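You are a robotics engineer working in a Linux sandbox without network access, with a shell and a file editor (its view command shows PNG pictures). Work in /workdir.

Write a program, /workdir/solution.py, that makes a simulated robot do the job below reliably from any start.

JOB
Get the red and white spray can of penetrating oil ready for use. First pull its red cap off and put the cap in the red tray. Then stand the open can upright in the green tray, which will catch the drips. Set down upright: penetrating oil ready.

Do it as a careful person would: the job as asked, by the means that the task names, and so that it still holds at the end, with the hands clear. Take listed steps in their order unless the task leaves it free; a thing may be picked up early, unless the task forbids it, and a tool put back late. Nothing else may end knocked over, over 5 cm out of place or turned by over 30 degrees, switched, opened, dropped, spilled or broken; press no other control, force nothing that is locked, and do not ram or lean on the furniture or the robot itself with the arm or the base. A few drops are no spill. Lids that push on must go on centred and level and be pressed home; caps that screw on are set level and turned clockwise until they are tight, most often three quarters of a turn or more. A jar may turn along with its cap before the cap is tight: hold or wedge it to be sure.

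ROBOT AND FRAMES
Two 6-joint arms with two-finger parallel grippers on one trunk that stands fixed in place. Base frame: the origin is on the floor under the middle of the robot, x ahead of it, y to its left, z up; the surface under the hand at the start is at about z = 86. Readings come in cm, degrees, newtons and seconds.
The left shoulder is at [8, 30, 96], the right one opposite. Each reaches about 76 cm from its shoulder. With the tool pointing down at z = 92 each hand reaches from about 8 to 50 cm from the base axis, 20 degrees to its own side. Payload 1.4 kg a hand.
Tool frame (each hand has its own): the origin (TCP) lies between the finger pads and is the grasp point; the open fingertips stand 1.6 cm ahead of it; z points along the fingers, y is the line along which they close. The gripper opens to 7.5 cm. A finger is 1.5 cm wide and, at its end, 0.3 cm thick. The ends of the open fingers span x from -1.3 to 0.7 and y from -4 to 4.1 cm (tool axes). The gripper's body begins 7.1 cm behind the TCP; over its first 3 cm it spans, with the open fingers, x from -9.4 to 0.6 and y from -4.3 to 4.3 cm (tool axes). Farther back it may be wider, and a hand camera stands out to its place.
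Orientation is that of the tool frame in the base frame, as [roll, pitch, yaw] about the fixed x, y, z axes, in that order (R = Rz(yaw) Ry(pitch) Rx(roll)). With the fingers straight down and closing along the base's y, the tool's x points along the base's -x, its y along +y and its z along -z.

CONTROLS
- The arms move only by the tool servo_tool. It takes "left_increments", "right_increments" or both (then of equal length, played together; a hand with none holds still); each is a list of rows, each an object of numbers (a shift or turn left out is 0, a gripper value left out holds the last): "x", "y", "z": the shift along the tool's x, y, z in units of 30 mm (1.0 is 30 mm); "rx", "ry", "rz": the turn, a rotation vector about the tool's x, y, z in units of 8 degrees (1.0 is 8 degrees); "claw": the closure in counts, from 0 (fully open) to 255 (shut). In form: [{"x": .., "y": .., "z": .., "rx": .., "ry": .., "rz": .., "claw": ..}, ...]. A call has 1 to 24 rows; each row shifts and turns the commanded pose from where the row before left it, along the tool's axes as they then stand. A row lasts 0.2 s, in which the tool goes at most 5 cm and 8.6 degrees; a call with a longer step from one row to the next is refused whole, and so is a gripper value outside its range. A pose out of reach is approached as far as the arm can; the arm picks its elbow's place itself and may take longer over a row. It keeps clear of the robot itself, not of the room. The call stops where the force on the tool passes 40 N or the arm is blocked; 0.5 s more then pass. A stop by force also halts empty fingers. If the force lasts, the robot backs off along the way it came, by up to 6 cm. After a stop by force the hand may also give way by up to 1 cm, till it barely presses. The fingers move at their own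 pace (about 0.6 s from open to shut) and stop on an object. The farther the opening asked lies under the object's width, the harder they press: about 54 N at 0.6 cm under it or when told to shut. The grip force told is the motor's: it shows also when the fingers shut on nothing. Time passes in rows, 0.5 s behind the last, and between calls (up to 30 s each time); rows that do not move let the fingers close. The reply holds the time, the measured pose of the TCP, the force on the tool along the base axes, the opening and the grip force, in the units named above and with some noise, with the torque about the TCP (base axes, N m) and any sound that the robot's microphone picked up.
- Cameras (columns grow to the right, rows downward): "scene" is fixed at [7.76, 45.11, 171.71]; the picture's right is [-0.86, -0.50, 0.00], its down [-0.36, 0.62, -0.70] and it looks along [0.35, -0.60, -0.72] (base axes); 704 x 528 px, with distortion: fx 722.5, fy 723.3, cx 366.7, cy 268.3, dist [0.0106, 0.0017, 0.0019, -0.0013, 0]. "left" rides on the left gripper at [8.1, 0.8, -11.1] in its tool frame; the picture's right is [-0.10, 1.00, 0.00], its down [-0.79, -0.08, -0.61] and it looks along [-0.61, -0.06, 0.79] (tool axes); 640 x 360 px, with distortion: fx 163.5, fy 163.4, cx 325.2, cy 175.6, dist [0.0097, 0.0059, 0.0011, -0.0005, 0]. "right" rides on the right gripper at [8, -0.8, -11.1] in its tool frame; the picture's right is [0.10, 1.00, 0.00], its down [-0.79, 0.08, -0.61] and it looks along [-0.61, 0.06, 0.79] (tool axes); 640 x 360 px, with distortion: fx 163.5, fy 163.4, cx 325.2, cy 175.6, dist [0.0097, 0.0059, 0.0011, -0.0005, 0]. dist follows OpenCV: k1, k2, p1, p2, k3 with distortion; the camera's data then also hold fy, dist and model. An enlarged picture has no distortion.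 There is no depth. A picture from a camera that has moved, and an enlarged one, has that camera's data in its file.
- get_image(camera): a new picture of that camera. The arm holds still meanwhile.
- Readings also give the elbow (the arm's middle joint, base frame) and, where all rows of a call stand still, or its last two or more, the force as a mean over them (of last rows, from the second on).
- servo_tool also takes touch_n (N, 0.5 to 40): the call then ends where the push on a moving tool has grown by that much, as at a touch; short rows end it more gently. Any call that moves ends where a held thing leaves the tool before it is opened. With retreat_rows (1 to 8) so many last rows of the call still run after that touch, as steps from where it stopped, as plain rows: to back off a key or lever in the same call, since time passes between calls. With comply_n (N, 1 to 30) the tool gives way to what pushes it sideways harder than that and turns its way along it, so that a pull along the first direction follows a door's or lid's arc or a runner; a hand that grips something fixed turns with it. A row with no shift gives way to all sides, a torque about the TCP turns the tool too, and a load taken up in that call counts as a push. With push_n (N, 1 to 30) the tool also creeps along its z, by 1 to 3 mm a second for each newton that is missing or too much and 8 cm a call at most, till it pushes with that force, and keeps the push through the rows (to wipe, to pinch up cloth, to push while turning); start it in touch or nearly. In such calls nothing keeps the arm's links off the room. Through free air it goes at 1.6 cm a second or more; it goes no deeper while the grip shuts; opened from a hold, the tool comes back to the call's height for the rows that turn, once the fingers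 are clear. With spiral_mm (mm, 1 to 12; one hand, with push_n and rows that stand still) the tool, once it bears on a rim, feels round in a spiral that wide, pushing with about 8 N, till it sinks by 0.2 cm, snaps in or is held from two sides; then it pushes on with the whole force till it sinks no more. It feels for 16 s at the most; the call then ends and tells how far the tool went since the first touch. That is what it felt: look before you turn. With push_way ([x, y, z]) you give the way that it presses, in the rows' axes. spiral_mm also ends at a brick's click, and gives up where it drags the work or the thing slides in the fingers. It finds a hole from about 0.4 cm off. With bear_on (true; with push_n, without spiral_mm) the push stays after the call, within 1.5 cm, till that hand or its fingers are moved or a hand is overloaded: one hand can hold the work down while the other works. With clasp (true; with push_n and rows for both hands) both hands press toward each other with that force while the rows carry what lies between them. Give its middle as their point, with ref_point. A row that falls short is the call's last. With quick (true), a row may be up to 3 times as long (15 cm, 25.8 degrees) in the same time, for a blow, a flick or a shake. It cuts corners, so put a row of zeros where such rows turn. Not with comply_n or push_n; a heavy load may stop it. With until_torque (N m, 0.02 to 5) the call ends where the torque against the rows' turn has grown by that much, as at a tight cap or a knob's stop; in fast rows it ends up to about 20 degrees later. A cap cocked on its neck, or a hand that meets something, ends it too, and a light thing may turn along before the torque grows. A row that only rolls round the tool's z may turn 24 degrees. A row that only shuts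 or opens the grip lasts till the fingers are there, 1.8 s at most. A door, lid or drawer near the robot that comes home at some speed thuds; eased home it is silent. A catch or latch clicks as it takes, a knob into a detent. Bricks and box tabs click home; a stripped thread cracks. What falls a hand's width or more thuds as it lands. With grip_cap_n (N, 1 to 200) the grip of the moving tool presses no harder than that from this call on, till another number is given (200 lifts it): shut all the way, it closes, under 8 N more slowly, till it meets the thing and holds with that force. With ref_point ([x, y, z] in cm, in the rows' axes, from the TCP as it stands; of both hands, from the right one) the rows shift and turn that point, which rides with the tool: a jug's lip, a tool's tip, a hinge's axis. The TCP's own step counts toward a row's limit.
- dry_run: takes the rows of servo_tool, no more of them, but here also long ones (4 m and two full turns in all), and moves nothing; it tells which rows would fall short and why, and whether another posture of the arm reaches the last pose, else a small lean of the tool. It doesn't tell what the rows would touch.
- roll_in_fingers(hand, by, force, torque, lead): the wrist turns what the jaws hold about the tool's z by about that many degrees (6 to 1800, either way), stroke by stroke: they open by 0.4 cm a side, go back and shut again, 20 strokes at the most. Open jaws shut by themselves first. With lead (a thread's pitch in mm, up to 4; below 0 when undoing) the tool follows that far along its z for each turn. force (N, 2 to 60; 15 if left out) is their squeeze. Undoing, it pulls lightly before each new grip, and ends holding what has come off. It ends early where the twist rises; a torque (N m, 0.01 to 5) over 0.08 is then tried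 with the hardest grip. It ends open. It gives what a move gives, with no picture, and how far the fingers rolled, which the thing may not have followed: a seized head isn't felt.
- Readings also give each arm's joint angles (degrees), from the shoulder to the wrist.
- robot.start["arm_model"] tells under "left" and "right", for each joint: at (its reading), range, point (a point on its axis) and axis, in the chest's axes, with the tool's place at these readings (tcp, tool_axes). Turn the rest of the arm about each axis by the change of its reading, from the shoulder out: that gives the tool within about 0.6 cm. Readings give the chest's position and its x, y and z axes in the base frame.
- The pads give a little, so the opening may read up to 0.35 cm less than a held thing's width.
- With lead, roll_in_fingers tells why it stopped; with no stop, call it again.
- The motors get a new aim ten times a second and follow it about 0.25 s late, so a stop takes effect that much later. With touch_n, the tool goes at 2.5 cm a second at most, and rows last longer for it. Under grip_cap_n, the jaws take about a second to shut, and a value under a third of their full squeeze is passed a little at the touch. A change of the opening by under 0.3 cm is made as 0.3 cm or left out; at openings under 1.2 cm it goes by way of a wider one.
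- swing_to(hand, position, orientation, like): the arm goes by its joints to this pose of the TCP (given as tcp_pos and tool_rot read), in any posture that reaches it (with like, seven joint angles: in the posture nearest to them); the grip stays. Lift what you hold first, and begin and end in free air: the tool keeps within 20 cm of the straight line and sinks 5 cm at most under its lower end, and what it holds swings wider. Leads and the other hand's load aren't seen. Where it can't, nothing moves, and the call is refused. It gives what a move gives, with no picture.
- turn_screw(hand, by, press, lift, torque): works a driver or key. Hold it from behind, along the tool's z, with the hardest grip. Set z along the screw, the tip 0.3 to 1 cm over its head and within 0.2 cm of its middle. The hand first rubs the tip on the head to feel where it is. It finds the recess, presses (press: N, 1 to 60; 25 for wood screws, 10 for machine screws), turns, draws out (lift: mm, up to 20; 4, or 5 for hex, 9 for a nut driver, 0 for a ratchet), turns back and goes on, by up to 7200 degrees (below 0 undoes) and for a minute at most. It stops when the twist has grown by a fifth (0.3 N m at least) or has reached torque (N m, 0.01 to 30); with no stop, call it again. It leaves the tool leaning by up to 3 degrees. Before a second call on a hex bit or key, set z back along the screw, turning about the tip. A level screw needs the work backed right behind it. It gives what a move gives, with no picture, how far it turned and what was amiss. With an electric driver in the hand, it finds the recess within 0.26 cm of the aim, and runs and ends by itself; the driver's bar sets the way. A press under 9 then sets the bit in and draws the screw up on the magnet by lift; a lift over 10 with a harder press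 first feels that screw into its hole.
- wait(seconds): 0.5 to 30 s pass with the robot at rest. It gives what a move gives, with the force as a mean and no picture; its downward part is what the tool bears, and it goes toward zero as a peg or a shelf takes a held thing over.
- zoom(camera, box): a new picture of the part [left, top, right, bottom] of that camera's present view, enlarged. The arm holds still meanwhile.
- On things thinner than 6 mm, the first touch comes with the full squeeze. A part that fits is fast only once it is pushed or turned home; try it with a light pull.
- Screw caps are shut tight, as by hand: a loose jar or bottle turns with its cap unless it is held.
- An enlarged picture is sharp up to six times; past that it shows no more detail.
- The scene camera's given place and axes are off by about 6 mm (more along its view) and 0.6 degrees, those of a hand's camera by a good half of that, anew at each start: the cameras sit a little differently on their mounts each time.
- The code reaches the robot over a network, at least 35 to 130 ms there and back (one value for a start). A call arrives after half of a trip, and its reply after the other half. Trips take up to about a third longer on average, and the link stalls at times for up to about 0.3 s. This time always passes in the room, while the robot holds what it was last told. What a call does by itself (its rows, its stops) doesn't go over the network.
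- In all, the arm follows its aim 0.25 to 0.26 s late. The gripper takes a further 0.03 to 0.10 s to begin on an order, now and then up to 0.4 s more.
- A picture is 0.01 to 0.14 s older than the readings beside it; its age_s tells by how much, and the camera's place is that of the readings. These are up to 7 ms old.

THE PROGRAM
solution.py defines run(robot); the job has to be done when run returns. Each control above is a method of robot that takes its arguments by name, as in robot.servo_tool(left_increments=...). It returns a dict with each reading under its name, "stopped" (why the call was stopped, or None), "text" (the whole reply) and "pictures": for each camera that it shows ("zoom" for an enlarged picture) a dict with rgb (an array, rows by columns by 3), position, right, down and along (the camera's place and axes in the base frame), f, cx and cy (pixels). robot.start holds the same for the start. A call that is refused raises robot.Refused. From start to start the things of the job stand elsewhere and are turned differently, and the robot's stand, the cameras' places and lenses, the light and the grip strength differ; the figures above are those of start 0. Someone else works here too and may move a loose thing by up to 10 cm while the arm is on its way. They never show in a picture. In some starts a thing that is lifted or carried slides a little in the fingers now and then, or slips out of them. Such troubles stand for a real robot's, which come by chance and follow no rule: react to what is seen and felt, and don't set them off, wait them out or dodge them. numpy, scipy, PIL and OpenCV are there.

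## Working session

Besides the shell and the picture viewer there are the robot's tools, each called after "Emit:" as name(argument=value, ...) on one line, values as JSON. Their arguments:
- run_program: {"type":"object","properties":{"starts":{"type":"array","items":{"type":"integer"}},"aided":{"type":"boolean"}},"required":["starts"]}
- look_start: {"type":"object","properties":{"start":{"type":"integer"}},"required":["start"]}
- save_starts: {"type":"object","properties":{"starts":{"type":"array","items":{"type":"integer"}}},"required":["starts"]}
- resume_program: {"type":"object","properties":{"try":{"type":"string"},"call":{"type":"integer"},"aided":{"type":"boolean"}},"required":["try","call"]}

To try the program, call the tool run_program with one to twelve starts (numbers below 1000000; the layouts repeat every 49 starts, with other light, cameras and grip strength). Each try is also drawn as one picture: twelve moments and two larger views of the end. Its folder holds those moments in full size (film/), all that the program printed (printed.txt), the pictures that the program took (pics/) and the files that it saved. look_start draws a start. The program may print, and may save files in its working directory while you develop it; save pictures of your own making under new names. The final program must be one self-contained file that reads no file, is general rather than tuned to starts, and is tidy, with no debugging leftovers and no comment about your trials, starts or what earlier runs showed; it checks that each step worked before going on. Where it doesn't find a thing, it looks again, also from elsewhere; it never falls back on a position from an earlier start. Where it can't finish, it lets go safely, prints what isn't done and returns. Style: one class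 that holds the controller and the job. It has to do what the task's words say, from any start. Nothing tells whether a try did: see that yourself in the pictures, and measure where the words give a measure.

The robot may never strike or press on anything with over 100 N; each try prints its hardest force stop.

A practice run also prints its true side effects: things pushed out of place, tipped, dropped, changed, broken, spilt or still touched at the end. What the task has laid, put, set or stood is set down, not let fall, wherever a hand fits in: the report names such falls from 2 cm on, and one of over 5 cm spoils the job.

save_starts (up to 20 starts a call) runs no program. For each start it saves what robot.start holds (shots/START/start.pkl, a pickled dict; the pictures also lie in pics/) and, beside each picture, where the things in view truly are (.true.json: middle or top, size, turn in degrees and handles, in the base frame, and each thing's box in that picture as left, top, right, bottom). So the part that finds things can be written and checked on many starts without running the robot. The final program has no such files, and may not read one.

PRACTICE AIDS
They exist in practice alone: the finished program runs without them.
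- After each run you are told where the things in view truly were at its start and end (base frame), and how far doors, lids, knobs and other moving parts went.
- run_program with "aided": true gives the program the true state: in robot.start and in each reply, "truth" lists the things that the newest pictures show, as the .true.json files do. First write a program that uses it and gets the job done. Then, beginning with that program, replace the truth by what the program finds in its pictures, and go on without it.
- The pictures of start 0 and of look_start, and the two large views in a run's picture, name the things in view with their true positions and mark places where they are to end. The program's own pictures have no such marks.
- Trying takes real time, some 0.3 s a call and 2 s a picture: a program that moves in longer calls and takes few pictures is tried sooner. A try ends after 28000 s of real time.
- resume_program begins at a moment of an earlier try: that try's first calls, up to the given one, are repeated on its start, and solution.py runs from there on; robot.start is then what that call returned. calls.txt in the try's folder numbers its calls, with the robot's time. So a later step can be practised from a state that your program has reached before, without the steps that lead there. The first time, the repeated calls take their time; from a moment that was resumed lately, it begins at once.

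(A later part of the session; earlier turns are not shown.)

View /workdir/v/e13594.png

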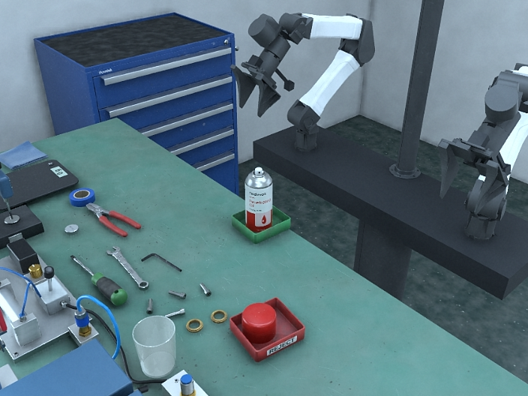

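Emit:
run_program(starts=[16003,16347,16691,17035,17379,17723,18067,18411,18755,19099,19443,19789])

```text
start 16003: the program ran to its end; ended at 186 s after 154 calls; force stops 0; side effects: none; picture: runs/038_start16003/film.png
truly, at the start (base frame, cm): penetrating oil can middle [53.5, 12.5, 94.1], turned -179.0 degrees; reject tray top [40.9, 24.2, 86.4], turned 20.0 degrees; good tray top [53.4, 1.3, 86.4], turned -100.0 degrees; red reject tray middle [40.9, 24.2, 87.5], turned 20.0 degrees; pliers middle [65.3, -28.2, 86.8], turned -80.0 degrees; lid middle [53.5, 12.5, 101.3], turned -179.0 degrees; insulating tape middle [67.0, -41.0, 86.9], turned -90.0 degrees; scorched ring middle [66.0, 16.0, 86.3], turned -90.0 degrees; green pass tray middle [53.4, 1.3, 87.5], turned -100.0 degrees; socket screw middle [63.5, 7.9, 86.5], turned -102.0 degrees; hex key middle [66.0, -5.0, 86.2], turned -82.0 degrees; scorched ring middle [71.0, 14.8, 86.3], turned -90.0 degrees; steel setting disc middle [75.0, -30.0, 86.5], turned -90.0 degrees; spring clip middle [66.4, 54.5, 86.6], turned 91.0 degrees; yellow clip tray middle [70.0, 52.0, 87.5], turned -90.0 degrees; spring clip middle [68.2, 54.5, 86.6], turned -89.0 degrees
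truly, at the end (base frame, cm): penetrating oil can middle [52.5, 1.0, 94.5], turned -128.0 degrees; reject tray top [41.5, 23.9, 86.4], turned 20.0 degrees; good tray top [53.4, 1.3, 86.4], turned -100.0 degrees; lid middle [42.1, 24.0, 88.7], turned -60.0 degrees; red reject tray middle [41.5, 23.9, 87.5], turned 20.0 degrees; pliers middle [65.3, -28.2, 86.8], turned -80.0 degrees; green pass tray middle [53.4, 1.3, 87.5], turned -100.0 degrees
truly, parts that move: parts scale tare button slides from 0 (shut) to 2 (open) mm: -0 at the start, -0 to -0 on the way, -0 at the end
Setback: the load has slid in the right hand.
Penetrating oil ready.

start 16347: the program ran to its end; ended at 150 s after 132 calls; force stops 0; side effects: none; picture: runs/038_start16347/film.png
truly, at the start (base frame, cm): penetrating oil can middle [53.0, -8.5, 94.1], turned -132.0 degrees; reject tray top [54.7, 15.8, 86.4], turned -128.0 degrees; good tray top [50.2, -24.6, 86.4], turned -109.0 degrees; green pass tray middle [50.2, -24.6, 87.5], turned -109.0 degrees; red reject tray middle [54.7, 15.8, 87.5], turned -128.0 degrees; lid middle [53.0, -8.5, 101.3], turned -132.0 degrees; pliers middle [75.3, -33.2, 86.8], turned -80.0 degrees; spring clip middle [76.5, 44.6, 86.6], turned -85.0 degrees; hex key middle [76.0, -10.0, 86.2], turned -82.0 degrees; insulating tape middle [77.0, -46.0, 86.9], turned -90.0 degrees; scorched ring middle [76.0, 11.0, 86.3], turned -90.0 degrees; spring clip middle [78.2, 44.8, 86.6], turned 88.0 degrees; spring clip middle [76.4, 49.5, 86.6], turned 91.0 degrees; spring clip middle [80.0, 45.0, 86.6], turned -92.0 degrees; spring clip middle [78.2, 49.5, 86.6], turned -89.0 degrees; socket screw middle [73.5, 2.9,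 86.5], turned -102.0 degrees
truly, at the end (base frame, cm): penetrating oil can middle [51.0, -24.1, 94.5], turned -116.0 degrees; reject tray top [55.2, 15.2, 86.4], turned -128.0 degrees; good tray top [50.8, -24.5, 86.4], turned -108.0 degrees; green pass tray middle [50.8, -24.5, 87.5], turned -108.0 degrees; red reject tray middle [55.2, 15.2, 87.5], turned -128.0 degrees; lid middle [56.6, 15.3, 88.7], turned -60.0 degrees
Penetrating oil ready.

start 16691: the program ran to its end; ended at 181 s after 150 calls; force stops 0; side effects: none; picture: runs/038_start16691/film.png
truly, at the start (base frame, cm): penetrating oil can middle [52.9, 10.2, 94.1], turned -156.0 degrees; reject tray top [55.7, 25.6, 86.4], turned -129.0 degrees; good tray top [48.3, -16.1, 86.4], turned -156.0 degrees; green pass tray middle [48.3, -16.1, 87.5], turned -156.0 degrees; red reject tray middle [55.7, 25.6, 87.5], turned -129.0 degrees; pliers middle [65.3, -28.2, 86.8], turned -80.0 degrees; lid middle [52.9, 10.2, 101.3], turned -156.0 degrees; insulating tape middle [67.0, -41.0, 86.9], turned -90.0 degrees; scorched ring middle [66.0, 16.0, 86.3], turned -90.0 degrees; socket screw middle [63.5, 7.9, 86.5], turned -102.0 degrees; spring clip middle [66.5, 49.6, 86.6], turned -85.0 degrees; spring clip middle [68.2, 49.8, 86.6], turned 88.0 degrees; hex key middle [66.0, -5.0, 86.2], turned -82.0 degrees; steel setting disc middle [75.0, -30.0, 86.5], turned -90.0 degrees; scorched ring middle [71.0, 14.8, 86.3], turned -90.0 degrees; spring clip middle [66.4, 54.5, 86.6], turned 91.0 degrees
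truly, at the end (base frame, cm): penetrating oil can middle [49.1, -15.8, 94.5], turned -169.0 degrees; reject tray top [56.1, 25.3, 86.4], turned -129.0 degrees; green pass tray middle [48.8, -15.7, 87.5], turned -156.0 degrees; lid middle [55.9, 25.6, 88.7], turned -107.0 degrees; red reject tray middle [56.1, 25.3, 87.5], turned -129.0 degrees; pliers middle [65.3, -28.2, 86.8], turned -80.0 degrees
truly, parts that move: parts scale tare button slides from 0 (shut) to 2 (open) mm: -0 at the start, -0 to -0 on the way, -0 at the end; throttle knob turns from -90 (shut) to 90 (open) degrees: 90 at the start, 90 to 90 on the way, 90 at the end
Setback: the load has slid in the right hand.
Penetrating oil ready.

start 17035: the program ran to its end; ended at 120 s after 100 calls; force stops 0; side effects: none; picture: runs/038_start17035/film.png
truly, at the start (base frame, cm): penetrating oil can middle [43.8, 1.5, 94.1], turned 39.0 degrees; reject tray top [56.4, 35.3, 86.4], turned 152.0 degrees; good tray top [52.8, -12.2, 86.4], turned -98.0 degrees; red reject tray middle [56.4, 35.3, 87.5], turned 152.0 degrees; green pass tray middle [52.8, -12.2, 87.5], turned -98.0 degrees; pliers middle [65.3, -28.2, 86.8], turned -80.0 degrees; insulating tape middle [67.0, -41.0, 86.9], turned -90.0 degrees; scorched ring middle [66.0, 16.0, 86.3], turned -90.0 degrees; lid middle [43.8, 1.5, 101.3], turned 39.0 degrees; socket screw middle [63.5, 7.9, 86.5], turned -102.0 degrees; hex key middle [66.0, -5.0, 86.2], turned -82.0 degrees; scorched ring middle [71.0, 14.8, 86.3], turned -90.0 degrees; steel setting disc middle [75.0, -30.0, 86.5], turned -90.0 degrees; yellow clip tray middle [70.0, 52.0, 87.5], turned -90.0 degrees; socket screw middle [68.7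, 5.4, 86.5], turned -66.0 degrees; spanner middle [72.0, -9.0, 86.4], turned -94.0 degrees
truly, at the end (base frame, cm): penetrating oil can middle [53.2, -12.4, 94.5], turned 18.0 degrees; reject tray top [56.7, 35.2, 86.4], turned 152.0 degrees; good tray top [53.1, -12.0, 86.4], turned -98.0 degrees; lid middle [56.8, 34.8, 88.7], turned 67.0 degrees; red reject tray middle [56.7, 35.2, 87.5], turned 152.0 degrees; green pass tray middle [53.1, -12.0, 87.5], turned -98.0 degrees; pliers middle [65.3, -28.2, 86.8], turned -80.0 degrees; insulating tape middle [67.0, -41.0, 86.9], turned -90.0 degrees
truly, parts that move: parts scale tare button slides from 0 (shut) to 2 (open) mm: -0 at the start, -0 to -0 on the way, -0 at the end; gauge plunger slides from 0 (shut) to 40 (open) mm: -0 at the start, -0 to -0 on the way, -0 at the end
Penetrating oil ready.

start 17379: the program ran to its end; ended at 140 s after 121 calls; force stops 0; side effects: none; picture: runs/038_start17379/film.png
truly, at the start (base frame, cm): penetrating oil can middle [47.6, 4.6, 94.1], turned -140.0 degrees; reject tray top [50.1, 22.3, 86.4], turned -59.0 degrees; good tray top [40.2, -31.4, 86.4], turned -92.0 degrees; green pass tray middle [40.2, -31.4, 87.5], turned -92.0 degrees; red reject tray middle [50.1, 22.3, 87.5], turned -59.0 degrees; spring clip middle [66.5, 39.6, 86.6], turned -85.0 degrees; lid middle [47.6, 4.6, 101.3], turned -140.0 degrees; spring clip middle [68.2, 39.8, 86.6], turned 88.0 degrees; spring clip middle [66.4, 44.5, 86.6], turned 91.0 degrees; spring clip middle [70.0, 40.0, 86.6], turned -92.0 degrees; spring clip middle [68.2, 44.5, 86.6], turned -89.0 degrees; yellow clip tray middle [70.0, 42.0, 87.5], turned -90.0 degrees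; spring clip middle [71.8, 39.8, 86.6], turned -87.0 degrees; spring clip middle [70.0, 44.7, 86.6], turned -85.0 degrees; pliers middle [65.3, -38.2, 86.8], turned -80.0 degrees; spring clip middle [71.8, 44.2, 86.6], turned 91.0 degrees
truly, at the end (base frame, cm): penetrating oil can middle [41.1, -31.3, 94.5], turned 165.0 degrees; reject tray top [50.2, 21.9, 86.4], turned -59.0 degrees; good tray top [40.8, -31.2, 86.4], turned -92.0 degrees; green pass tray middle [40.8, -31.2, 87.5], turned -92.0 degrees; lid middle [50.3, 21.4, 88.7], turned -117.0 degrees; red reject tray middle [50.2, 21.9, 87.5], turned -59.0 degrees; pliers middle [65.3, -38.2, 86.8], turned -80.0 degrees; spring clip middle [66.5, 39.6, 86.6], turned -85.0 degrees
Penetrating oil ready.

start 17723: the program ran to its end; ended at 147 s after 119 calls; force stops 0; side effects: none; picture: runs/038_start17723/film.png
truly, at the start (base frame, cm): penetrating oil can middle [47.7, 2.1, 94.1], turned 94.0 degrees; reject tray top [39.1, 16.1, 86.4], turned 82.0 degrees; good tray top [55.4, -12.1, 86.4], turned 76.0 degrees; red reject tray middle [39.1, 16.1, 87.5], turned 82.0 degrees; green pass tray middle [55.4, -12.1, 87.5], turned 76.0 degrees; pliers middle [65.3, -33.2, 86.8], turned -80.0 degrees; hex key middle [66.0, -10.0, 86.2], turned -82.0 degrees; insulating tape middle [67.0, -46.0, 86.9], turned -90.0 degrees; lid middle [47.7, 2.1, 101.3], turned 94.0 degrees; scorched ring middle [66.0, 11.0, 86.3], turned -90.0 degrees; yellow clip tray middle [70.0, 47.0, 87.5], turned -90.0 degrees; spanner middle [72.0, -14.0, 86.4], turned -94.0 degrees; socket screw middle [63.5, 2.9, 86.5], turned -102.0 degrees; scorched ring middle [71.0, 9.8, 86.3],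 turned -90.0 degrees; socket screw middle [72.2, 4.8, 86.5], turned -21.0 degrees; socket screw middle [68.7, 0.4, 86.5], turned -66.0 degrees
truly, at the end (base frame, cm): penetrating oil can middle [55.9, -12.0, 94.5], turned 81.0 degrees; reject tray top [39.3, 15.8, 86.4], turned 81.0 degrees; good tray top [55.6, -12.0, 86.4], turned 76.0 degrees; lid middle [39.5, 15.3, 88.7], turned 121.0 degrees; red reject tray middle [39.3, 15.8, 87.5], turned 81.0 degrees; green pass tray middle [55.6, -12.0, 87.5], turned 76.0 degrees; pliers middle [65.3, -33.2, 86.8], turned -80.0 degrees
truly, parts that move: hand valve lever turns from -20 (shut) to 20 (open) degrees: -20 at the start, -20 to -20 on the way, -20 at the end; throttle knob turns from -90 (shut) to 90 (open) degrees: 90 at the start, 90 to 90 on the way, 90 at the end
Penetrating oil ready.

start 18067: the program ran to its end; ended at 149 s after 125 calls; force stops 0; side effects: none; picture: runs/038_start18067/film.png
truly, at the start (base frame, cm): penetrating oil can middle [42.0, -2.4, 94.1], turned 102.0 degrees; reject tray top [35.4, 20.8, 86.4], turned -94.0 degrees; good tray top [46.8, -22.1, 86.4], turned 10.0 degrees; red reject tray middle [35.4, 20.8, 87.5], turned -94.0 degrees; green pass tray middle [46.8, -22.1, 87.5], turned 10.0 degrees; scorched ring middle [61.0, 11.0, 86.3], turned -90.0 degrees; yellow clip tray middle [65.0, 47.0, 87.5], turned -90.0 degrees; spring clip middle [65.0, 49.7, 86.6], turned -85.0 degrees; spring clip middle [66.8, 49.2, 86.6], turned 91.0 degrees; scorched ring middle [66.0, 9.8, 86.3], turned -90.0 degrees; spring clip middle [68.6, 49.7, 86.6], turned -88.0 degrees; air silencer middle [77.0, 33.0, 91.0], turned -90.0 degrees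; push-in fitting middle [77.0, 24.0, 91.0], turned -90.0 degrees; socket screw middle [58.5, 2.9, 86.5], turned -102.0 degrees; pliers middle [60.3, -33.2, 86.8], turned -80.0 degrees; socket screw middle [67.2, 4.8, 86.5], turned -21.0 degrees
truly, at the end (base frame, cm): penetrating oil can middle [47.7, -22.0, 94.5], turned 78.0 degrees; good tray top [47.2, -21.9, 86.4], turned 10.0 degrees; lid middle [36.2, 19.6, 88.7], turned 148.0 degrees; red reject tray middle [36.0, 20.3, 87.5], turned -94.0 degrees; green pass tray middle [47.2, -21.9, 87.5], turned 10.0 degrees; pliers middle [60.3, -33.2, 86.8], turned -80.0 degrees; insulating tape middle [62.0, -46.0, 86.9], turned -90.0 degrees; scorched ring middle [61.0, 11.0, 86.3], turned -90.0 degrees; hex key middle [61.0, -10.0, 86.2], turned -82.0 degrees
truly, parts that move: blue release sleeve slides from 0 (shut) to 5 (open) mm: -0 at the start, -0 to -0 on the way, -0 at the end; hand valve lever turns from -20 (shut) to 20 (open) degrees: -20 at the start, -20 to -20 on the way, -20 at the end; throttle knob turns from -90 (shut) to 90 (open) degrees: 90 at the start, 90 to 90 on the way, 90 at the end; gauge plunger slides from 0 (shut) to 40 (open) mm: -0 at the start, -0 to -0 on the way, -0 at the end
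Penetrating oil ready.

start 18411: the program ran to its end; ended at 332 s after 248 calls; force stops 0; side effects: reject tray was pushed out of place; picture: runs/038_start18411/film.png
truly, at the start (base frame, cm): penetrating oil can middle [48.1, -2.8, 94.1], turned -100.0 degrees; reject tray top [72.1, 22.4, 86.4], turned -43.0 degrees; good tray top [62.1, -21.1, 86.4], turned -11.0 degrees; green pass tray middle [62.1, -21.1, 87.5], turned -11.0 degrees; lid middle [48.1, -2.8, 101.3], turned -100.0 degrees; red reject tray middle [72.1, 22.4, 87.5], turned -43.0 degrees; pliers middle [75.3, -33.2, 86.8], turned -80.0 degrees; hex key middle [76.0, -10.0, 86.2], turned -82.0 degrees; insulating tape middle [77.0, -46.0, 86.9], turned -90.0 degrees; scorched ring middle [76.0, 11.0, 86.3], turned -90.0 degrees; socket screw middle [73.5, 2.9, 86.5], turned -102.0 degrees; yellow clip tray middle [80.0, 47.0, 87.5], turned -90.0 degrees; spanner middle [82.0, -14.0, 86.4], turned -94.0 degrees
truly, at the end (base frame, cm): penetrating oil can middle [62.9, -21.3, 94.5], turned -85.0 degrees; reject tray top [63.4, 18.2, 86.4], turned -29.0 degrees; good tray top [62.4, -21.0, 86.4], turned -11.0 degrees; green pass tray middle [62.4, -21.0, 87.5], turned -11.0 degrees; lid middle [62.8, 18.4, 88.7], turned -71.0 degrees; red reject tray middle [63.4, 18.2, 87.5], turned -29.0 degrees
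truly, parts that move: clip feeder switch turns from -22 (shut) to 22 (open) degrees: -22 at the start, -22 to -22 on the way, -22 at the end; clip feeder speed dial turns from -120 (shut) to 120 (open) degrees: 0 at the start, 0 to 0 on the way, 0 at the end; throttle knob turns from -90 (shut) to 90 (open) degrees: 90 at the start, 90 to 90 on the way, 90 at the end; gauge plunger slides from 0 (shut) to 40 (open) mm: -0 at the start, -0 to -0 on the way, -0 at the end
Setback: the cap does not get into the red tray.
Penetrating oil ready.

start 18755: the program ran to its end; ended at 122 s after 96 calls; force stops 0; side effects: none; picture: runs/038_start18755/film.png
truly, at the start (base frame, cm): penetrating oil can middle [49.4, 3.5, 94.1], turned -176.0 degrees; reject tray top [36.9, 5.8, 86.4], turned 159.0 degrees; good tray top [38.6, -11.4, 86.4], turned 119.0 degrees; green pass tray middle [38.6, -11.4, 87.5], turned 119.0 degrees; pliers middle [60.3, -33.2, 86.8], turned -80.0 degrees; red reject tray middle [36.9, 5.8, 87.5], turned 159.0 degrees; insulating tape middle [62.0, -46.0, 86.9], turned -90.0 degrees; hex key middle [61.0, -10.0, 86.2], turned -82.0 degrees; spring clip middle [63.2, 44.8, 86.6], turned 88.0 degrees; scorched ring middle [61.0, 11.0, 86.3], turned -90.0 degrees; spring clip middle [61.4, 49.5, 86.6], turned 91.0 degrees; yellow clip tray middle [65.0, 47.0, 87.5], turned -90.0 degrees; spring clip middle [63.2, 49.5, 86.6], turned -89.0 degrees; lid middle [49.4, 3.5, 101.3], turned -176.0 degrees; spanner middle [67.0, -14.0, 86.4], turned -94.0 degrees; spring clip middle [65.0, 49.7, 86.6], turned -85.0 degrees
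truly, at the end (base frame, cm): penetrating oil can middle [38.9, -10.8, 94.5], turned 152.0 degrees; reject tray top [37.3, 5.1, 86.4], turned 160.0 degrees; good tray top [38.7, -11.2, 86.4], turned 119.0 degrees; green pass tray middle [38.7, -11.2, 87.5], turned 119.0 degrees; lid middle [37.2, 4.4, 88.7], turned -178.0 degrees; red reject tray middle [37.3, 5.1, 87.5], turned 160.0 degrees; pliers middle [60.3, -33.2, 86.8], turned -80.0 degrees; insulating tape middle [62.0, -46.0, 86.9], turned -90.0 degrees; hex key middle [61.0, -10.0, 86.2], turned -82.0 degrees; spring clip middle [63.2, 44.8, 86.6], turned 88.0 degrees; spring clip middle [61.4, 49.5, 86.6], turned 91.0 degrees; scorched ring middle [61.0, 11.0, 86.3], turned -90.0 degrees; spring clip middle [63.2, 49.5, 86.6], turned -89.0 degrees
truly, parts that move: parts scale tare button slides from 0 (shut) to 2 (open) mm: -0 at the start, -0 to -0 on the way, -0 at the end; gauge plunger slides from 0 (shut) to 40 (open) mm: -0 at the start, -0 to -0 on the way, -0 at the end; hand valve lever turns from -20 (shut) to 20 (open) degrees: -20 at the start, -20 to -20 on the way, -20 at the end
Penetrating oil ready.

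start 19099: the program ran to its end; ended at 263 s after 220 calls; force stops 0; side effects: none; picture: runs/038_start19099/film.png
truly, at the start (base frame, cm): penetrating oil can middle [53.6, 4.8, 94.1], turned 154.0 degrees; reject tray top [58.6, 22.7, 86.4], turned -33.0 degrees; good tray top [44.6, -16.6, 86.4], turned -87.0 degrees; green pass tray middle [44.6, -16.6, 87.5], turned -87.0 degrees; red reject tray middle [58.6, 22.7, 87.5], turned -33.0 degrees; pliers middle [65.3, -33.2, 86.8], turned -80.0 degrees; lid middle [53.6, 4.8, 101.3], turned 154.0 degrees; insulating tape middle [67.0, -46.0, 86.9], turned -90.0 degrees; hex key middle [66.0, -10.0, 86.2], turned -82.0 degrees; scorched ring middle [66.0, 11.0, 86.3], turned -90.0 degrees; yellow clip tray middle [70.0, 47.0, 87.5], turned -90.0 degrees; steel setting disc middle [75.0, -35.0, 86.5], turned -90.0 degrees; spanner middle [72.0, -14.0, 86.4], turned -94.0 degrees; socket screw middle [63.5, 2.9, 86.5], turned -102.0 degrees; scorched ring middle [71.0, 9.8, 86.3], turned -90.0 degrees; spring clip middle [71.8, 49.2, 86.6], turned 91.0 degrees
truly, at the end (base frame, cm): penetrating oil can middle [45.6, -16.1, 94.5], turned -179.0 degrees; reject tray top [58.9, 22.6, 86.4], turned -33.0 degrees; good tray top [45.0, -16.5, 86.4], turned -87.0 degrees; green pass tray middle [45.0, -16.5, 87.5], turned -87.0 degrees; lid middle [59.2, 22.1, 88.7], turned -108.0 degrees; red reject tray middle [58.9, 22.6, 87.5], turned -33.0 degrees; pliers middle [65.3, -33.2, 86.8], turned -80.0 degrees
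truly, parts that move: ring feeder switch turns from -22 (shut) to 22 (open) degrees: -22 at the start, -22 to -22 on the way, -22 at the end; clip feeder switch turns from -22 (shut) to 22 (open) degrees: -22 at the start, -22 to -22 on the way, -22 at the end
Setback: the load has slid in the right hand.
Setback: the load has slid in the right hand.
Setback: the load has slid in the right hand.
Penetrating oil ready.

start 19443: the program ran to its end; ended at 148 s after 119 calls; force stops 0; side effects: none; picture: runs/038_start19443/film.png
truly, at the start (base frame, cm): penetrating oil can middle [47.0, 1.1, 94.1], turned 37.0 degrees; reject tray top [46.6, 20.9, 86.4], turned -14.0 degrees; good tray top [55.8, -20.8, 86.4], turned 91.0 degrees; green pass tray middle [55.8, -20.8, 87.5], turned 91.0 degrees; red reject tray middle [46.6, 20.9, 87.5], turned -14.0 degrees; pliers middle [70.3, -28.2, 86.8], turned -80.0 degrees; insulating tape middle [72.0, -41.0, 86.9], turned -90.0 degrees; lid middle [47.0, 1.1, 101.3], turned 37.0 degrees; hex key middle [71.0, -5.0, 86.2], turned -82.0 degrees; spanner middle [77.0, -9.0, 86.4], turned -94.0 degrees; scorched ring middle [71.0, 16.0, 86.3], turned -90.0 degrees; socket screw middle [68.5, 7.9, 86.5], turned -102.0 degrees; parts scale tare button middle [71.4, -61.5, 87.9], slid to -0.0 (shut 0.0, open 0.2)
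truly, at the end (base frame, cm): penetrating oil can middle [56.3, -21.0, 94.5], turned 8.0 degrees; reject tray top [47.0, 20.2, 86.4], turned -14.0 degrees; good tray top [56.0, -20.6, 86.4], turned 91.0 degrees; lid middle [46.7, 19.8, 88.7], turned 65.0 degrees; red reject tray middle [47.0, 20.2, 87.5], turned -14.0 degrees; green pass tray middle [56.0, -20.6, 87.5], turned 91.0 degrees
truly, parts that move: parts scale tare button slides from 0 (shut) to 2 (open) mm: -0 at the start, -0 to -0 on the way, -0 at the end; throttle knob turns from -90 (shut) to 90 (open) degrees: 90 at the start, 90 to 90 on the way, 90 at the end; gauge plunger slides from 0 (shut) to 40 (open) mm: -0 at the start, -0 to -0 on the way, -0 at the end
Penetrating oil ready.

start 19789: the program ran to its end; ended at 148 s after 117 calls; force stops 0; side effects: none; picture: runs/038_start19789/film.png
truly, at the start (base frame, cm): penetrating oil can middle [41.6, -8.7, 94.1], turned -94.0 degrees; reject tray top [53.1, 24.9, 86.4], turned 117.0 degrees; good tray top [51.8, -32.4, 86.4], turned -130.0 degrees; green pass tray middle [51.8, -32.4, 87.5], turned -130.0 degrees; red reject tray middle [53.1, 24.9, 87.5], turned 117.0 degrees; lid middle [41.6, -8.7, 101.3], turned -94.0 degrees; pliers middle [65.3, -38.2, 86.8], turned -80.0 degrees; hex key middle [66.0, -15.0, 86.2], turned -82.0 degrees; yellow clip tray middle [70.0, 42.0, 87.5], turned -90.0 degrees; spanner middle [72.0, -19.0, 86.4], turned -94.0 degrees; insulating tape middle [67.0, -51.0, 86.9], turned -90.0 degrees; scorched ring middle [66.0, 6.0, 86.3], turned -90.0 degrees; steel setting disc middle [75.0, -40.0, 86.5], turned -90.0 degrees; socket screw middle [63.5, -2.1, 86.5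], turned -102.0 degrees; socket screw middle [68.7, -4.6, 86.5], turned -66.0 degrees; scorched ring middle [71.0, 4.8, 86.3], turned -90.0 degrees
truly, at the end (base frame, cm): penetrating oil can middle [52.4, -32.2, 94.5], turned -123.0 degrees; reject tray top [53.3, 24.7, 86.4], turned 116.0 degrees; good tray top [52.1, -32.4, 86.4], turned -130.0 degrees; lid middle [53.4, 24.7, 88.7], turned -46.0 degrees; green pass tray middle [52.1, -32.4, 87.5], turned -130.0 degrees; red reject tray middle [53.3, 24.7, 87.5], turned 116.0 degrees; pliers middle [65.3, -38.2, 86.8], turned -80.0 degrees
truly, parts that move: gauge plunger slides from 0 (shut) to 40 (open) mm: -0 at the start, -0 to -0 on the way, -0 at the end; throttle knob turns from -90 (shut) to 90 (open) degrees: 90 at the start, 90 to 90 on the way, 90 at the end
Penetrating oil ready.
```

```bash
cd /workdir && ls && ls runs | tail -30 && cat runs/038_start18411/printed.txt | tail -40 && wc -l src/*.py
```

```text
95_trouble.py
build.sh
carry.py
chk.py
colstat.py
dev_solution.py
ed.py
exp_base.py
fm.py
fv.py
geo.py
kin.py
lv.py
mkreplay.sh
mont.py
off.py
pics
replay_tail.py
runs
shots
sm.py
solution.py
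solution_final_029.py
solution_final_037.py
src
src_v1
src_v2
src_v2b
src_v3
start0
sv.py
t_acc.py
t_cap.py
t_capin.py
t_f0.py
t_f1.py
t_grip.py
t_hand.py
t_hl.py
t_loc.py
t_moved.py
t_phantom.py
t_plan.py
t_rel.py
t_scene.py
t_stripe.py
t_tmp.py
t_unwrap.py
t_z.py
tab.py
v
031_start12561
031_start12906
031_start9800
032_start11525
033_start11525
034_start11525
035_start11525
036_start11525
036_start32
036_start41
037_start13250
037_start13594
037_start13939
037_start14283
037_start14627
037_start14971
037_start15315
037_start15659
038_start16003
038_start16347
038_start16691
038_start17035
038_start17379
038_start17723
038_start18067
038_start18411
038_start18755
038_start19099
038_start19443
038_start19789
Setback: the cap does not get into the red tray.
Penetrating oil ready.
   62 src/00_head.py
  140 src/10_motion.py
  315 src/20_vision.py
   26 src/25_calib.py
  113 src/30_plan.py
  444 src/40_job.py
   73 src/90_dev.py
 1173 total
```

View /workdir/runs/038_start18411/film.png

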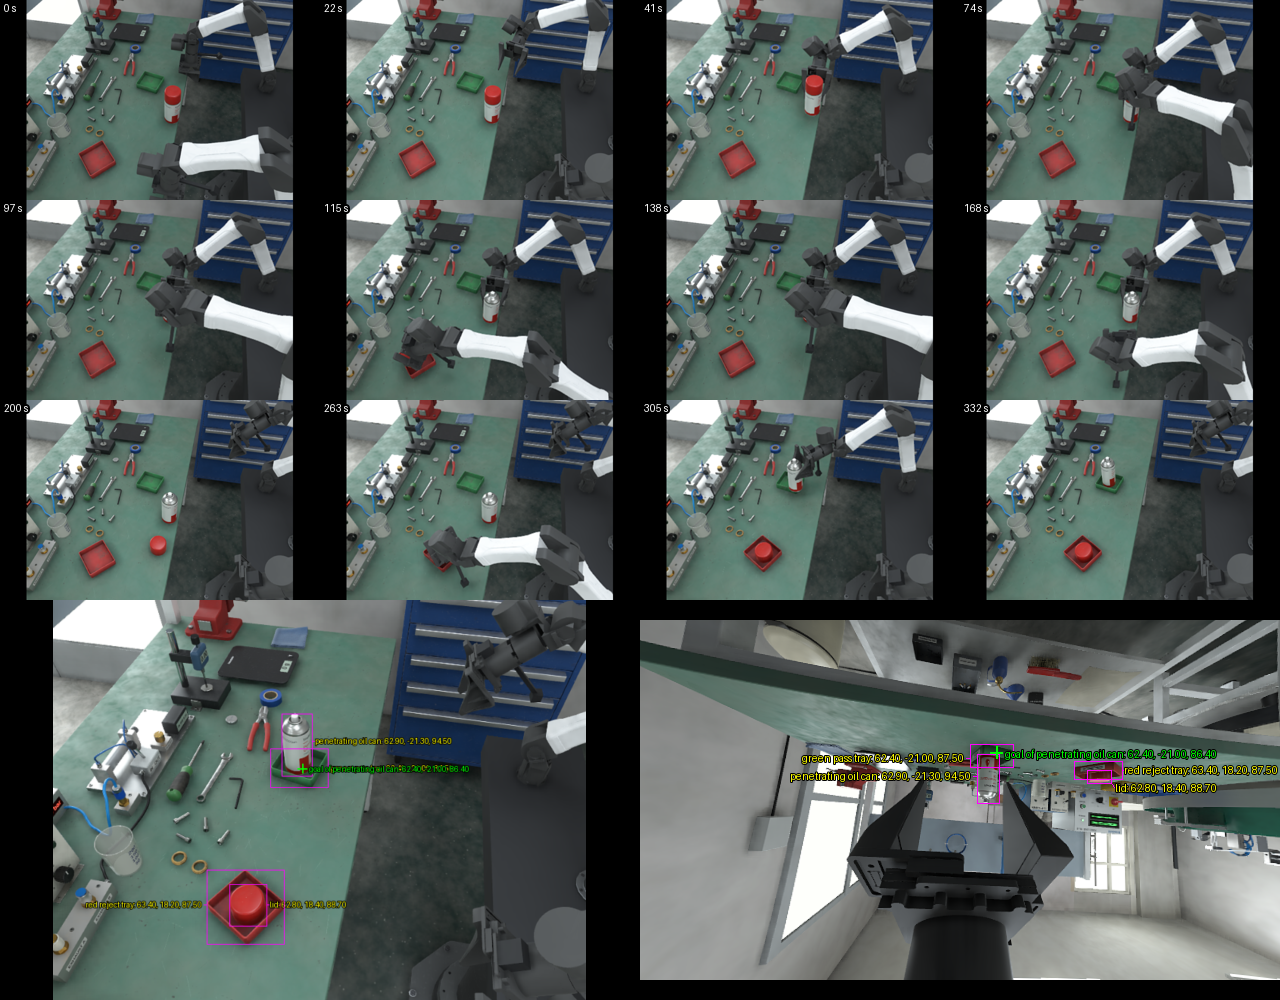

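```bash
cd /workdir && cat src/00_head.py src/10_motion.py src/30_plan.py
```

```text
"""Uncap the spray can, put the cap in the red tray and stand the can in the green tray.

The right hand holds the can down on the bench while the left hand, coming from the opposite
side, pulls the cap off. Things are found by fitting their outlines to the pictures: roughly in
the scene camera, then finely in a hand camera. After any setback the hands set down what they
hold, and the job goes on from what the pictures then show.

Lengths are in cm, angles in degrees. A thing is a dict of its kind, the place of its foot and
its turn; a heading is the direction, seen from above, in which a hand's fingers point.
"""
import re

import cv2
import numpy as np
from scipy import ndimage
from scipy.spatial.transform import Rotation

BENCH = 86.0                            # height of the bench top
MIDDLE = np.array([54.0, 0.0, BENCH])   # of the area that the arms can work in
RADIUS = 3.25                           # of the can and of its cap
SEAM, CAN_TOP = 13.0, 17.6              # heights of the cap's two ends on the can
CAP_HEIGHT = CAN_TOP - SEAM
DOME = np.array([[3.3, 13.0], [2.9, 13.7], [2.2, 14.4], [1.5, 14.9], [0.7, 15.9]])  # radius, height
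BAND = (0.35, 1.5)                      # heights of the red band round the can's foot
TRAY = np.array([5.5, 5.0])             # half length and half width of a tray
TRAY_RIM, TRAY_FLOOR = 3.0, 0.4
HOVER, SKIM = TRAY_RIM + 1.7, 2.3       # carrying heights, over a tray and over bare bench

FINGER_END = np.array([[0.47, 3.83, 1.55], [0.47, 4.03, 1.55], [0.5, 4.38, -0.5],
                       [0.5, 3.78, -0.5], [-2.5, 3.78, -0.2], [-0.4, 3.78, 1.55]])  # tool axes
CAMERA_CORNER = np.array([8.8, 0.0, -12.3])     # the lowest point of a level hand, in tool axes
CAN_GRIPS = ((9.0, 8.3), (16.0, 9.0))   # pitch of the hand, height of the grip on the can
CAP_GRIP = 2.9                          # height of the grip on the cap
SHORT = 0.5                             # grips stay short of the axis: room for the other hand
APPROACH = ((7, 2.8, 1.5), (4, 0.5, 0.6), (2.2, 0, 0.3), (0.9, 0, 0.3),
            (0, 0, 0.4))                # stops on the way to a grip: how far back, up and amiss
LIGHT, MEDIUM, FIRM = 18, 35, 200       # limits of the grip force, in newtons
ATTEMPTS = 10

UP = np.array([0.0, 0.0, 1.0])
CIRCLE = np.arange(36) * np.pi / 18
SIDE = {'left': 1, 'right': -1}
TRAYS = ('red', 'green')


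class OilCanJob:
    def __init__(self, robot):
        self.robot = robot
        self.now = robot.start                          # the newest readings
        self.aim = dict.fromkeys(SIDE)                  # where each hand would be without a load
        self.held = dict.fromkeys(SIDE)                 # the held thing, in tool axes
        self.upright = dict.fromkeys(SIDE, UP)          # the true vertical, in a hand's readings
        self.skew = dict.fromkeys(SIDE)                 # a hand's readings less the scene camera's
        self.mount = {camera: np.zeros(3) for camera in ('scene', *SIDE)}
        self.bench_tint = {camera: np.array([0.21, 0.13, 4.9]) for camera in self.mount}
        self.known = {}                                 # each thing as it was last seen
        self.failed = {hand: [] for hand in SIDE}       # headings that a hand has tried in vain
        self.inside_edge = self.clutter = None          # maps of the bench
        self.empty_tray = None                          # the red tray's shading without the cap
        self.squeeze = MEDIUM                           # the grip on the cap for the next pull
        self.capped, self.cap_stowed, self.can_stood = True, False, False

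    # ------------------------------------------------------------------ motion

    @staticmethod
    def yawed(yaw):
        return Rotation.from_euler('z', yaw, degrees=True).as_matrix()

    @staticmethod
    def forward(heading):
        heading = np.radians(heading)
        return np.stack([np.cos(heading), np.sin(heading), np.zeros_like(heading)], -1)

    @staticmethod
    def apart(one, other):
        """The distance between places as seen from above."""
        return np.linalg.norm((one - other)[..., :2], axis=-1)

    def tool_axes(self, heading, pitch):
        """The tool's axes, as columns, with the fingers pointing this way and closing level."""
        pitch = np.radians(pitch)[..., None]
        z = self.forward(heading) * np.cos(pitch) - UP * np.sin(pitch)
        y = np.broadcast_to(self.forward(np.add(heading, 90)), z.shape)
        return np.stack([np.cross(y, z), y, z], -1)

    def pose(self, hand):
        turn = Rotation.from_euler('xyz', self.now[hand + '_tool_rot'], degrees=True)
        return np.array(self.now[hand + '_tcp_pos']), turn.as_matrix()

    def heading(self, hand):
        across = self.pose(hand)[1][:, 1]
        return np.degrees(np.arctan2(-across[0], across[1]))

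    def level(self, hand, heading):
        """The tilt that upright things have in this hand's readings, which are some degrees off."""
        vertical = self.yawed(heading) @ self.upright[hand]
        return Rotation.align_vectors([vertical], [UP])[0].as_matrix()

    def send(self, hand, rows, **options):
        self.now = self.robot.servo_tool(**{hand + '_increments': rows}, **options)

    def steer(self, hand, position, tool, speed):
        """Eases the commanded pose along a straight line. False if the robot stopped the hand."""
        start, axes = self.aim[hand]
        way, turn = position - start, Rotation.from_matrix(axes.T @ tool).as_rotvec(degrees=True)
        count = max(np.linalg.norm(way) / speed / 0.2, np.linalg.norm(turn) / 5, 2)
        share = np.linspace(0, 1, int(np.ceil(count)) + 1)
        share = np.r_[share - 0.1 * np.sin(2 * np.pi * share), 1.0]
        frames = axes @ Rotation.from_rotvec(np.outer(share, turn), degrees=True).as_matrix()
        rows = [dict(zip(('x', 'y', 'z', 'rx', 'ry', 'rz'),
                         (np.r_[way @ frame / 3, turn / 8] * step).tolist()))
                for frame, step in zip(frames, np.diff(share))]
        self.aim[hand] = position, tool
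        for first in range(0, len(rows), 24):
            self.send(hand, rows[first:first + 24])
            if self.now['stopped']:
                self.aim[hand] = self.pose(hand)
            if self.held[hand] and not self.gripping(hand):
                raise RuntimeError(f'the {hand} hand has lost its load')
            if self.now['stopped']:
                return False
            fell_short = re.search(r'out of reach\D*(\d+)', self.now['text'])
            if fell_short:
                last = min(first + int(fell_short[1]) - 1, len(rows))
                self.aim[hand] = start + way * share[last], frames[last]
                break
        return True

    def move(self, hand, position, tool=None, speed=14.0):
        """Takes the step from the measured pose to this one, and so makes up for the arm's sag."""
        here, axes = self.pose(hand)
        if not self.held[hand]:
            self.aim[hand] = here, axes
        aim, aim_axes = self.aim[hand]
        turn = np.eye(3) if tool is None else tool @ axes.T
        return self.steer(hand, aim + position - here, turn @ aim_axes, speed)

    def go(self, hand, position, tool=None, within=1.5, speed=14.0):
        """Moves through free air until the tool is there, or as near as it gets."""
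        for _ in range(3):
            if not self.move(hand, position, tool, speed):
                return
            if np.linalg.norm(self.pose(hand)[0] - position) < within:
                return

    def travel(self, hand, position, tool):
        """Goes to a pose, over the top of the can if that stands in the way."""
        start, axes = self.pose(hand)
        swept = [start, position, start + axes @ CAMERA_CORNER, position + tool @ CAMERA_CORNER]
        swept = cv2.convexHull(np.float32(swept)[:, :2].copy())
        can = self.known['can']['place']
        berth = np.clip(min(self.apart(start, can), self.apart(position, can)) - 0.5, 7.3, 8.5)
        if cv2.pointPolygonTest(swept, can[:2].tolist(), True) > -berth:
            self.log('travel over')  # DEBUG
            for place, turn in ((start, axes), (position, tool)):
                self.go(hand, np.r_[place[:2], BENCH + CAN_TOP + 6], turn)
        self.go(hand, position, tool)

    def strain(self, hand, pose, rise):
        """Draws a hand that holds something fast up or down, and keeps its pose in all else."""
        self.move(hand, np.r_[pose[0][:2], self.pose(hand)[0][2] + rise], pose[1], speed=3)

    def relax(self, hand):
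        """Takes the strain out of an arm whose load rests on something."""
        self.steer(hand, *self.pose(hand), speed=5)

    def sink(self, hand, position, tool):
        """Lowers the hand at this place until its load stands and bears its own weight."""
        for _ in range(20):
            height = self.pose(hand)[0][2]
            self.strain(hand, (position, tool), -1.2)
            reached = self.pose(hand)[0][2]
            lead = np.interp(reached - position[2], [0.5, 1.5], [1.1, 2.5])     # the joints stick
            if reached > height - 0.35 and self.aim[hand][0][2] < reached - lead:
                break
        self.relax(hand)

    def shut_hand(self, hand, force):
        self.send(hand, [{'claw': 255}] + [{'x': 0.0}] * 5, grip_cap_n=force)
        return self.gripping(hand)

    def gripping(self, hand):
        """Whether the fingers are shut on the can, or on the cap, which gives a little."""
        return (5.9 if hand == 'right' else 4.5) < self.now[hand + '_finger_gap'] < 7.1

    def withdraw(self, hand):
        """Opens the fingers, and draws them up and back from what they held."""
        loaded, self.held[hand] = self.held[hand], None
        if loaded and np.linalg.norm(self.aim[hand][0] - self.pose(hand)[0]) > 1.0:
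            self.relax(hand)
        self.send(hand, [{'claw': 0}, {'x': 0.0}, {'x': 0.0}])
        position, tool = self.pose(hand)
        heading, pitch = self.heading(hand), np.degrees(np.arcsin(-tool[2, 2]))
        for back, up in ((0.5, 2.2), (3.5, 3.2)):
            self.go(hand, position - back * self.forward(heading) + up * UP, tool, 1.0, speed=4)
        self.go(hand, position - 10 * self.forward(heading) + 6.5 * UP,
                self.tool_axes(heading, max(pitch, 25)))

    def park(self, hand):
        route = self.travel if self.known else self.go
        route(hand, np.array([26.0, 32.0 * SIDE[hand], 104.0]), self.tool_axes(0.0, 45.0))

    # ------------------------------------------------------------------ planning

    @staticmethod
    def slack(hand, position, tool):
        """Degrees left to the nearest joint limit at this pose; below zero it is out of reach."""
        upper, lower, link = 26.4, 25.23, 7.4
        x, y, z = np.moveaxis(tool, -1, 0)
        wrist = position - 16.64 * z - 4.38 * x - [6, 30 * SIDE[hand], 96]
        out = np.hypot(wrist[..., 0], wrist[..., 1])
        radial = wrist * [1, 1, 0] / out[..., None]
        swing = np.arcsin(np.clip((z * np.cross(UP, radial)).sum(-1), -1, 1))
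        dip = np.arctan2(-z[..., 2], (z * radial).sum(-1))
        u, v = out - 2 - link * np.cos(dip), wrist[..., 2] + link * np.sin(dip)
        reach = np.hypot(u, v)
        cosine = (reach ** 2 - upper ** 2 - lower ** 2) / (2 * upper * lower)
        bend = np.arccos(np.clip(cosine, -1, 1))
        shoulder = np.arctan2(u, v) - np.arctan2(lower * np.sin(bend), upper + lower * np.cos(bend))
        unrolled = -np.sin(dip)[..., None] * radial - np.cos(dip)[..., None] * UP
        roll = np.arctan2((y * unrolled).sum(-1), (x * unrolled).sum(-1))
        angles = np.broadcast_arrays(swing, dip, bend, shoulder, roll)
        swing, dip, bend, shoulder, roll = np.degrees(angles)
        return np.min([4 * (upper + lower - reach), 2 * (80 - abs(swing)), 118 - abs(roll),
                       88 - abs(dip + 76.2 - shoulder - bend), 156 - bend, shoulder + 88], 0)

    def tray_distance(self, points, colours=TRAYS):
        """How far points lie, seen from above, from the nearest of these trays."""
        distances = []
        for colour in colours:
            tray = self.known[colour]
            beyond = np.abs((points - tray['place']) @ tray['turn'])[..., :2] - TRAY.max()
            distances.append(np.linalg.norm(np.maximum(beyond, 0), axis=-1))
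        return np.min(distances, 0)

    def camera_room(self, position, tool, run_up=0.0):
        """The room between the trays and a hand's camera, which hangs under the level hand."""
        corner = position + tool @ CAMERA_CORNER
        back = tool[..., 2] * [1, 1, 0]
        beside = np.minimum(self.tray_distance(corner), self.tray_distance(corner - run_up * back))
        return np.maximum(beside - 1.8, 1.6 * (corner[..., 2] - BENCH - TRAY_RIM))

    def map_bench(self, view):
        """Maps how far each spot lies inside the bench's edge, and where other things lie."""
        can, ticks = self.known['can']['place'], np.arange(-50.0, 51.0)
        ground = MIDDLE + np.stack(np.meshgrid(ticks, ticks, [0.0]), -1)[:, :, 0]
        bare = self.sample(view['bench'], self.project(view, ground)[0]) > 0.4
        hidden = self.tray_distance(ground) < 1.0
        sure = ndimage.binary_opening(bare, iterations=3) | (self.tray_distance(ground) == 0)
        top = np.zeros(bare.shape, np.uint8)
        cv2.fillConvexPoly(top, cv2.convexHull(np.int32(np.argwhere(sure)[:, ::-1])), 1)
        for height in np.arange(0, CAN_TOP + 1):
            sight = ground + (view['eye'] - ground) * height / (view['eye'][2] - BENCH)
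            hidden |= self.apart(sight, can) < RADIUS + 1
            if height <= TRAY_RIM:
                hidden |= self.tray_distance(sight) < 1.0
        doubtful = ndimage.binary_opening((top > 0) & ~bare & ~hidden, np.ones((2, 2)))
        self.inside_edge = ndimage.distance_transform_edt(top)
        self.clutter = ndimage.uniform_filter(doubtful.astype(float), 9)

    def on_map(self, layer, points):
        return self.sample(layer, (points - MIDDLE)[..., :2] + 50)

    def rate(self, hand, foot, headings, pitch, height):
        """How well a hand can take or leave a thing at this place from each of these headings."""
        tool, ahead = self.tool_axes(headings, pitch), self.forward(headings)
        grip = foot + UP * height
        slack = np.min([self.slack(hand, grip - back * ahead + up * UP, tool) + back / 2
                        for back, up in ((0, 0), (0, 5), (12, 5))], 0)
        room = self.camera_room(grip, tool, 4.0)
        if hand == 'left':
            can = self.known['can']['place'] - grip
            nearest = np.clip(ahead @ can, -30, -6)[:, None] * ahead
            room = np.minimum(room, self.apart(can, nearest) - 9)
        sight = np.min([self.tray_distance(foot - back * ahead) for back in (3, 6, 9)], 0)
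        score = np.minimum(np.minimum(slack / 20, room / 3.5), 1)
        score -= np.interp(sight, [1, 3], [0.6, 0])
        for tried in self.failed[hand]:
            score -= np.interp(np.abs(headings - tried), [0, 20], [0.2, 0])
        return score - 0.3 * self.on_map(self.clutter, grip + tool @ CAMERA_CORNER)

    def best_heading(self, hand, foot, pitch, height, wish):
        """The best heading for a hand at this place, and its score; near `wish`, all else equal."""
        headings = -SIDE[hand] * np.arange(-50.0, 126.0, 5.0)
        scores = self.rate(hand, foot, headings, pitch, height) - 0.003 * np.abs(headings - wish)
        return headings[np.argmax(scores)], scores.max()

    def plan_pull(self, foot, pitch, height):
        """Where the can should stand, and how the hands should face, to pull the cap off."""
        spots = np.vstack([foot, self.grid(np.array([48.0, 4.0, foot[2]]), 22, 1.5)])
        shift = np.linalg.norm(spots - foot, axis=1)
        room = np.minimum(self.tray_distance(spots), self.on_map(self.inside_edge, spots)) - RADIUS
        cost = 0.2 + 0.004 * shift + 0.6 * self.on_map(self.clutter, spots)
        room[0], cost[0] = np.inf, 0.0
        headings = np.arange(65.0, 121.0, 4.0)[:, None]
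        right = self.tool_axes(headings, pitch)
        grip = spots + UP * height
        comfort = np.minimum(self.slack('right', grip, right) / 15, room / 3.5)
        comfort = np.minimum(comfort, self.camera_room(grip, right) / 3.5)
        cost = cost + 0.3 * self.on_map(self.clutter, grip + right @ CAMERA_CORNER)
        cap = spots + UP * (SEAM + CAP_GRIP)
        best = {'score': -np.inf}
        for angle, left_pitch in ((180, 35), (180, 27), (170, 35), (170, 27), (160, 27)):
            facing = headings - angle
            left, ahead = self.tool_axes(facing, left_pitch), self.forward(facing)
            slack = np.min([self.slack('left', cap + lift * UP - back * ahead, left)
                            for back, lift in ((0, 0), (0, 6), (10, 4))], 0)
            score = np.minimum(np.minimum(comfort, slack / 15), 1) - cost
            score -= 0.02 * (180 - angle) + 0.005 * (35 - left_pitch)
            i, j = np.unravel_index(np.argmax(score), score.shape)
            if score[i, j] > best['score']:
                best = {'score': score[i, j], 'spot': spots[j], 'stay': j == 0,
                        'right': headings[i, 0], 'left': facing[i, 0], 'left pitch': left_pitch}
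        return best
```

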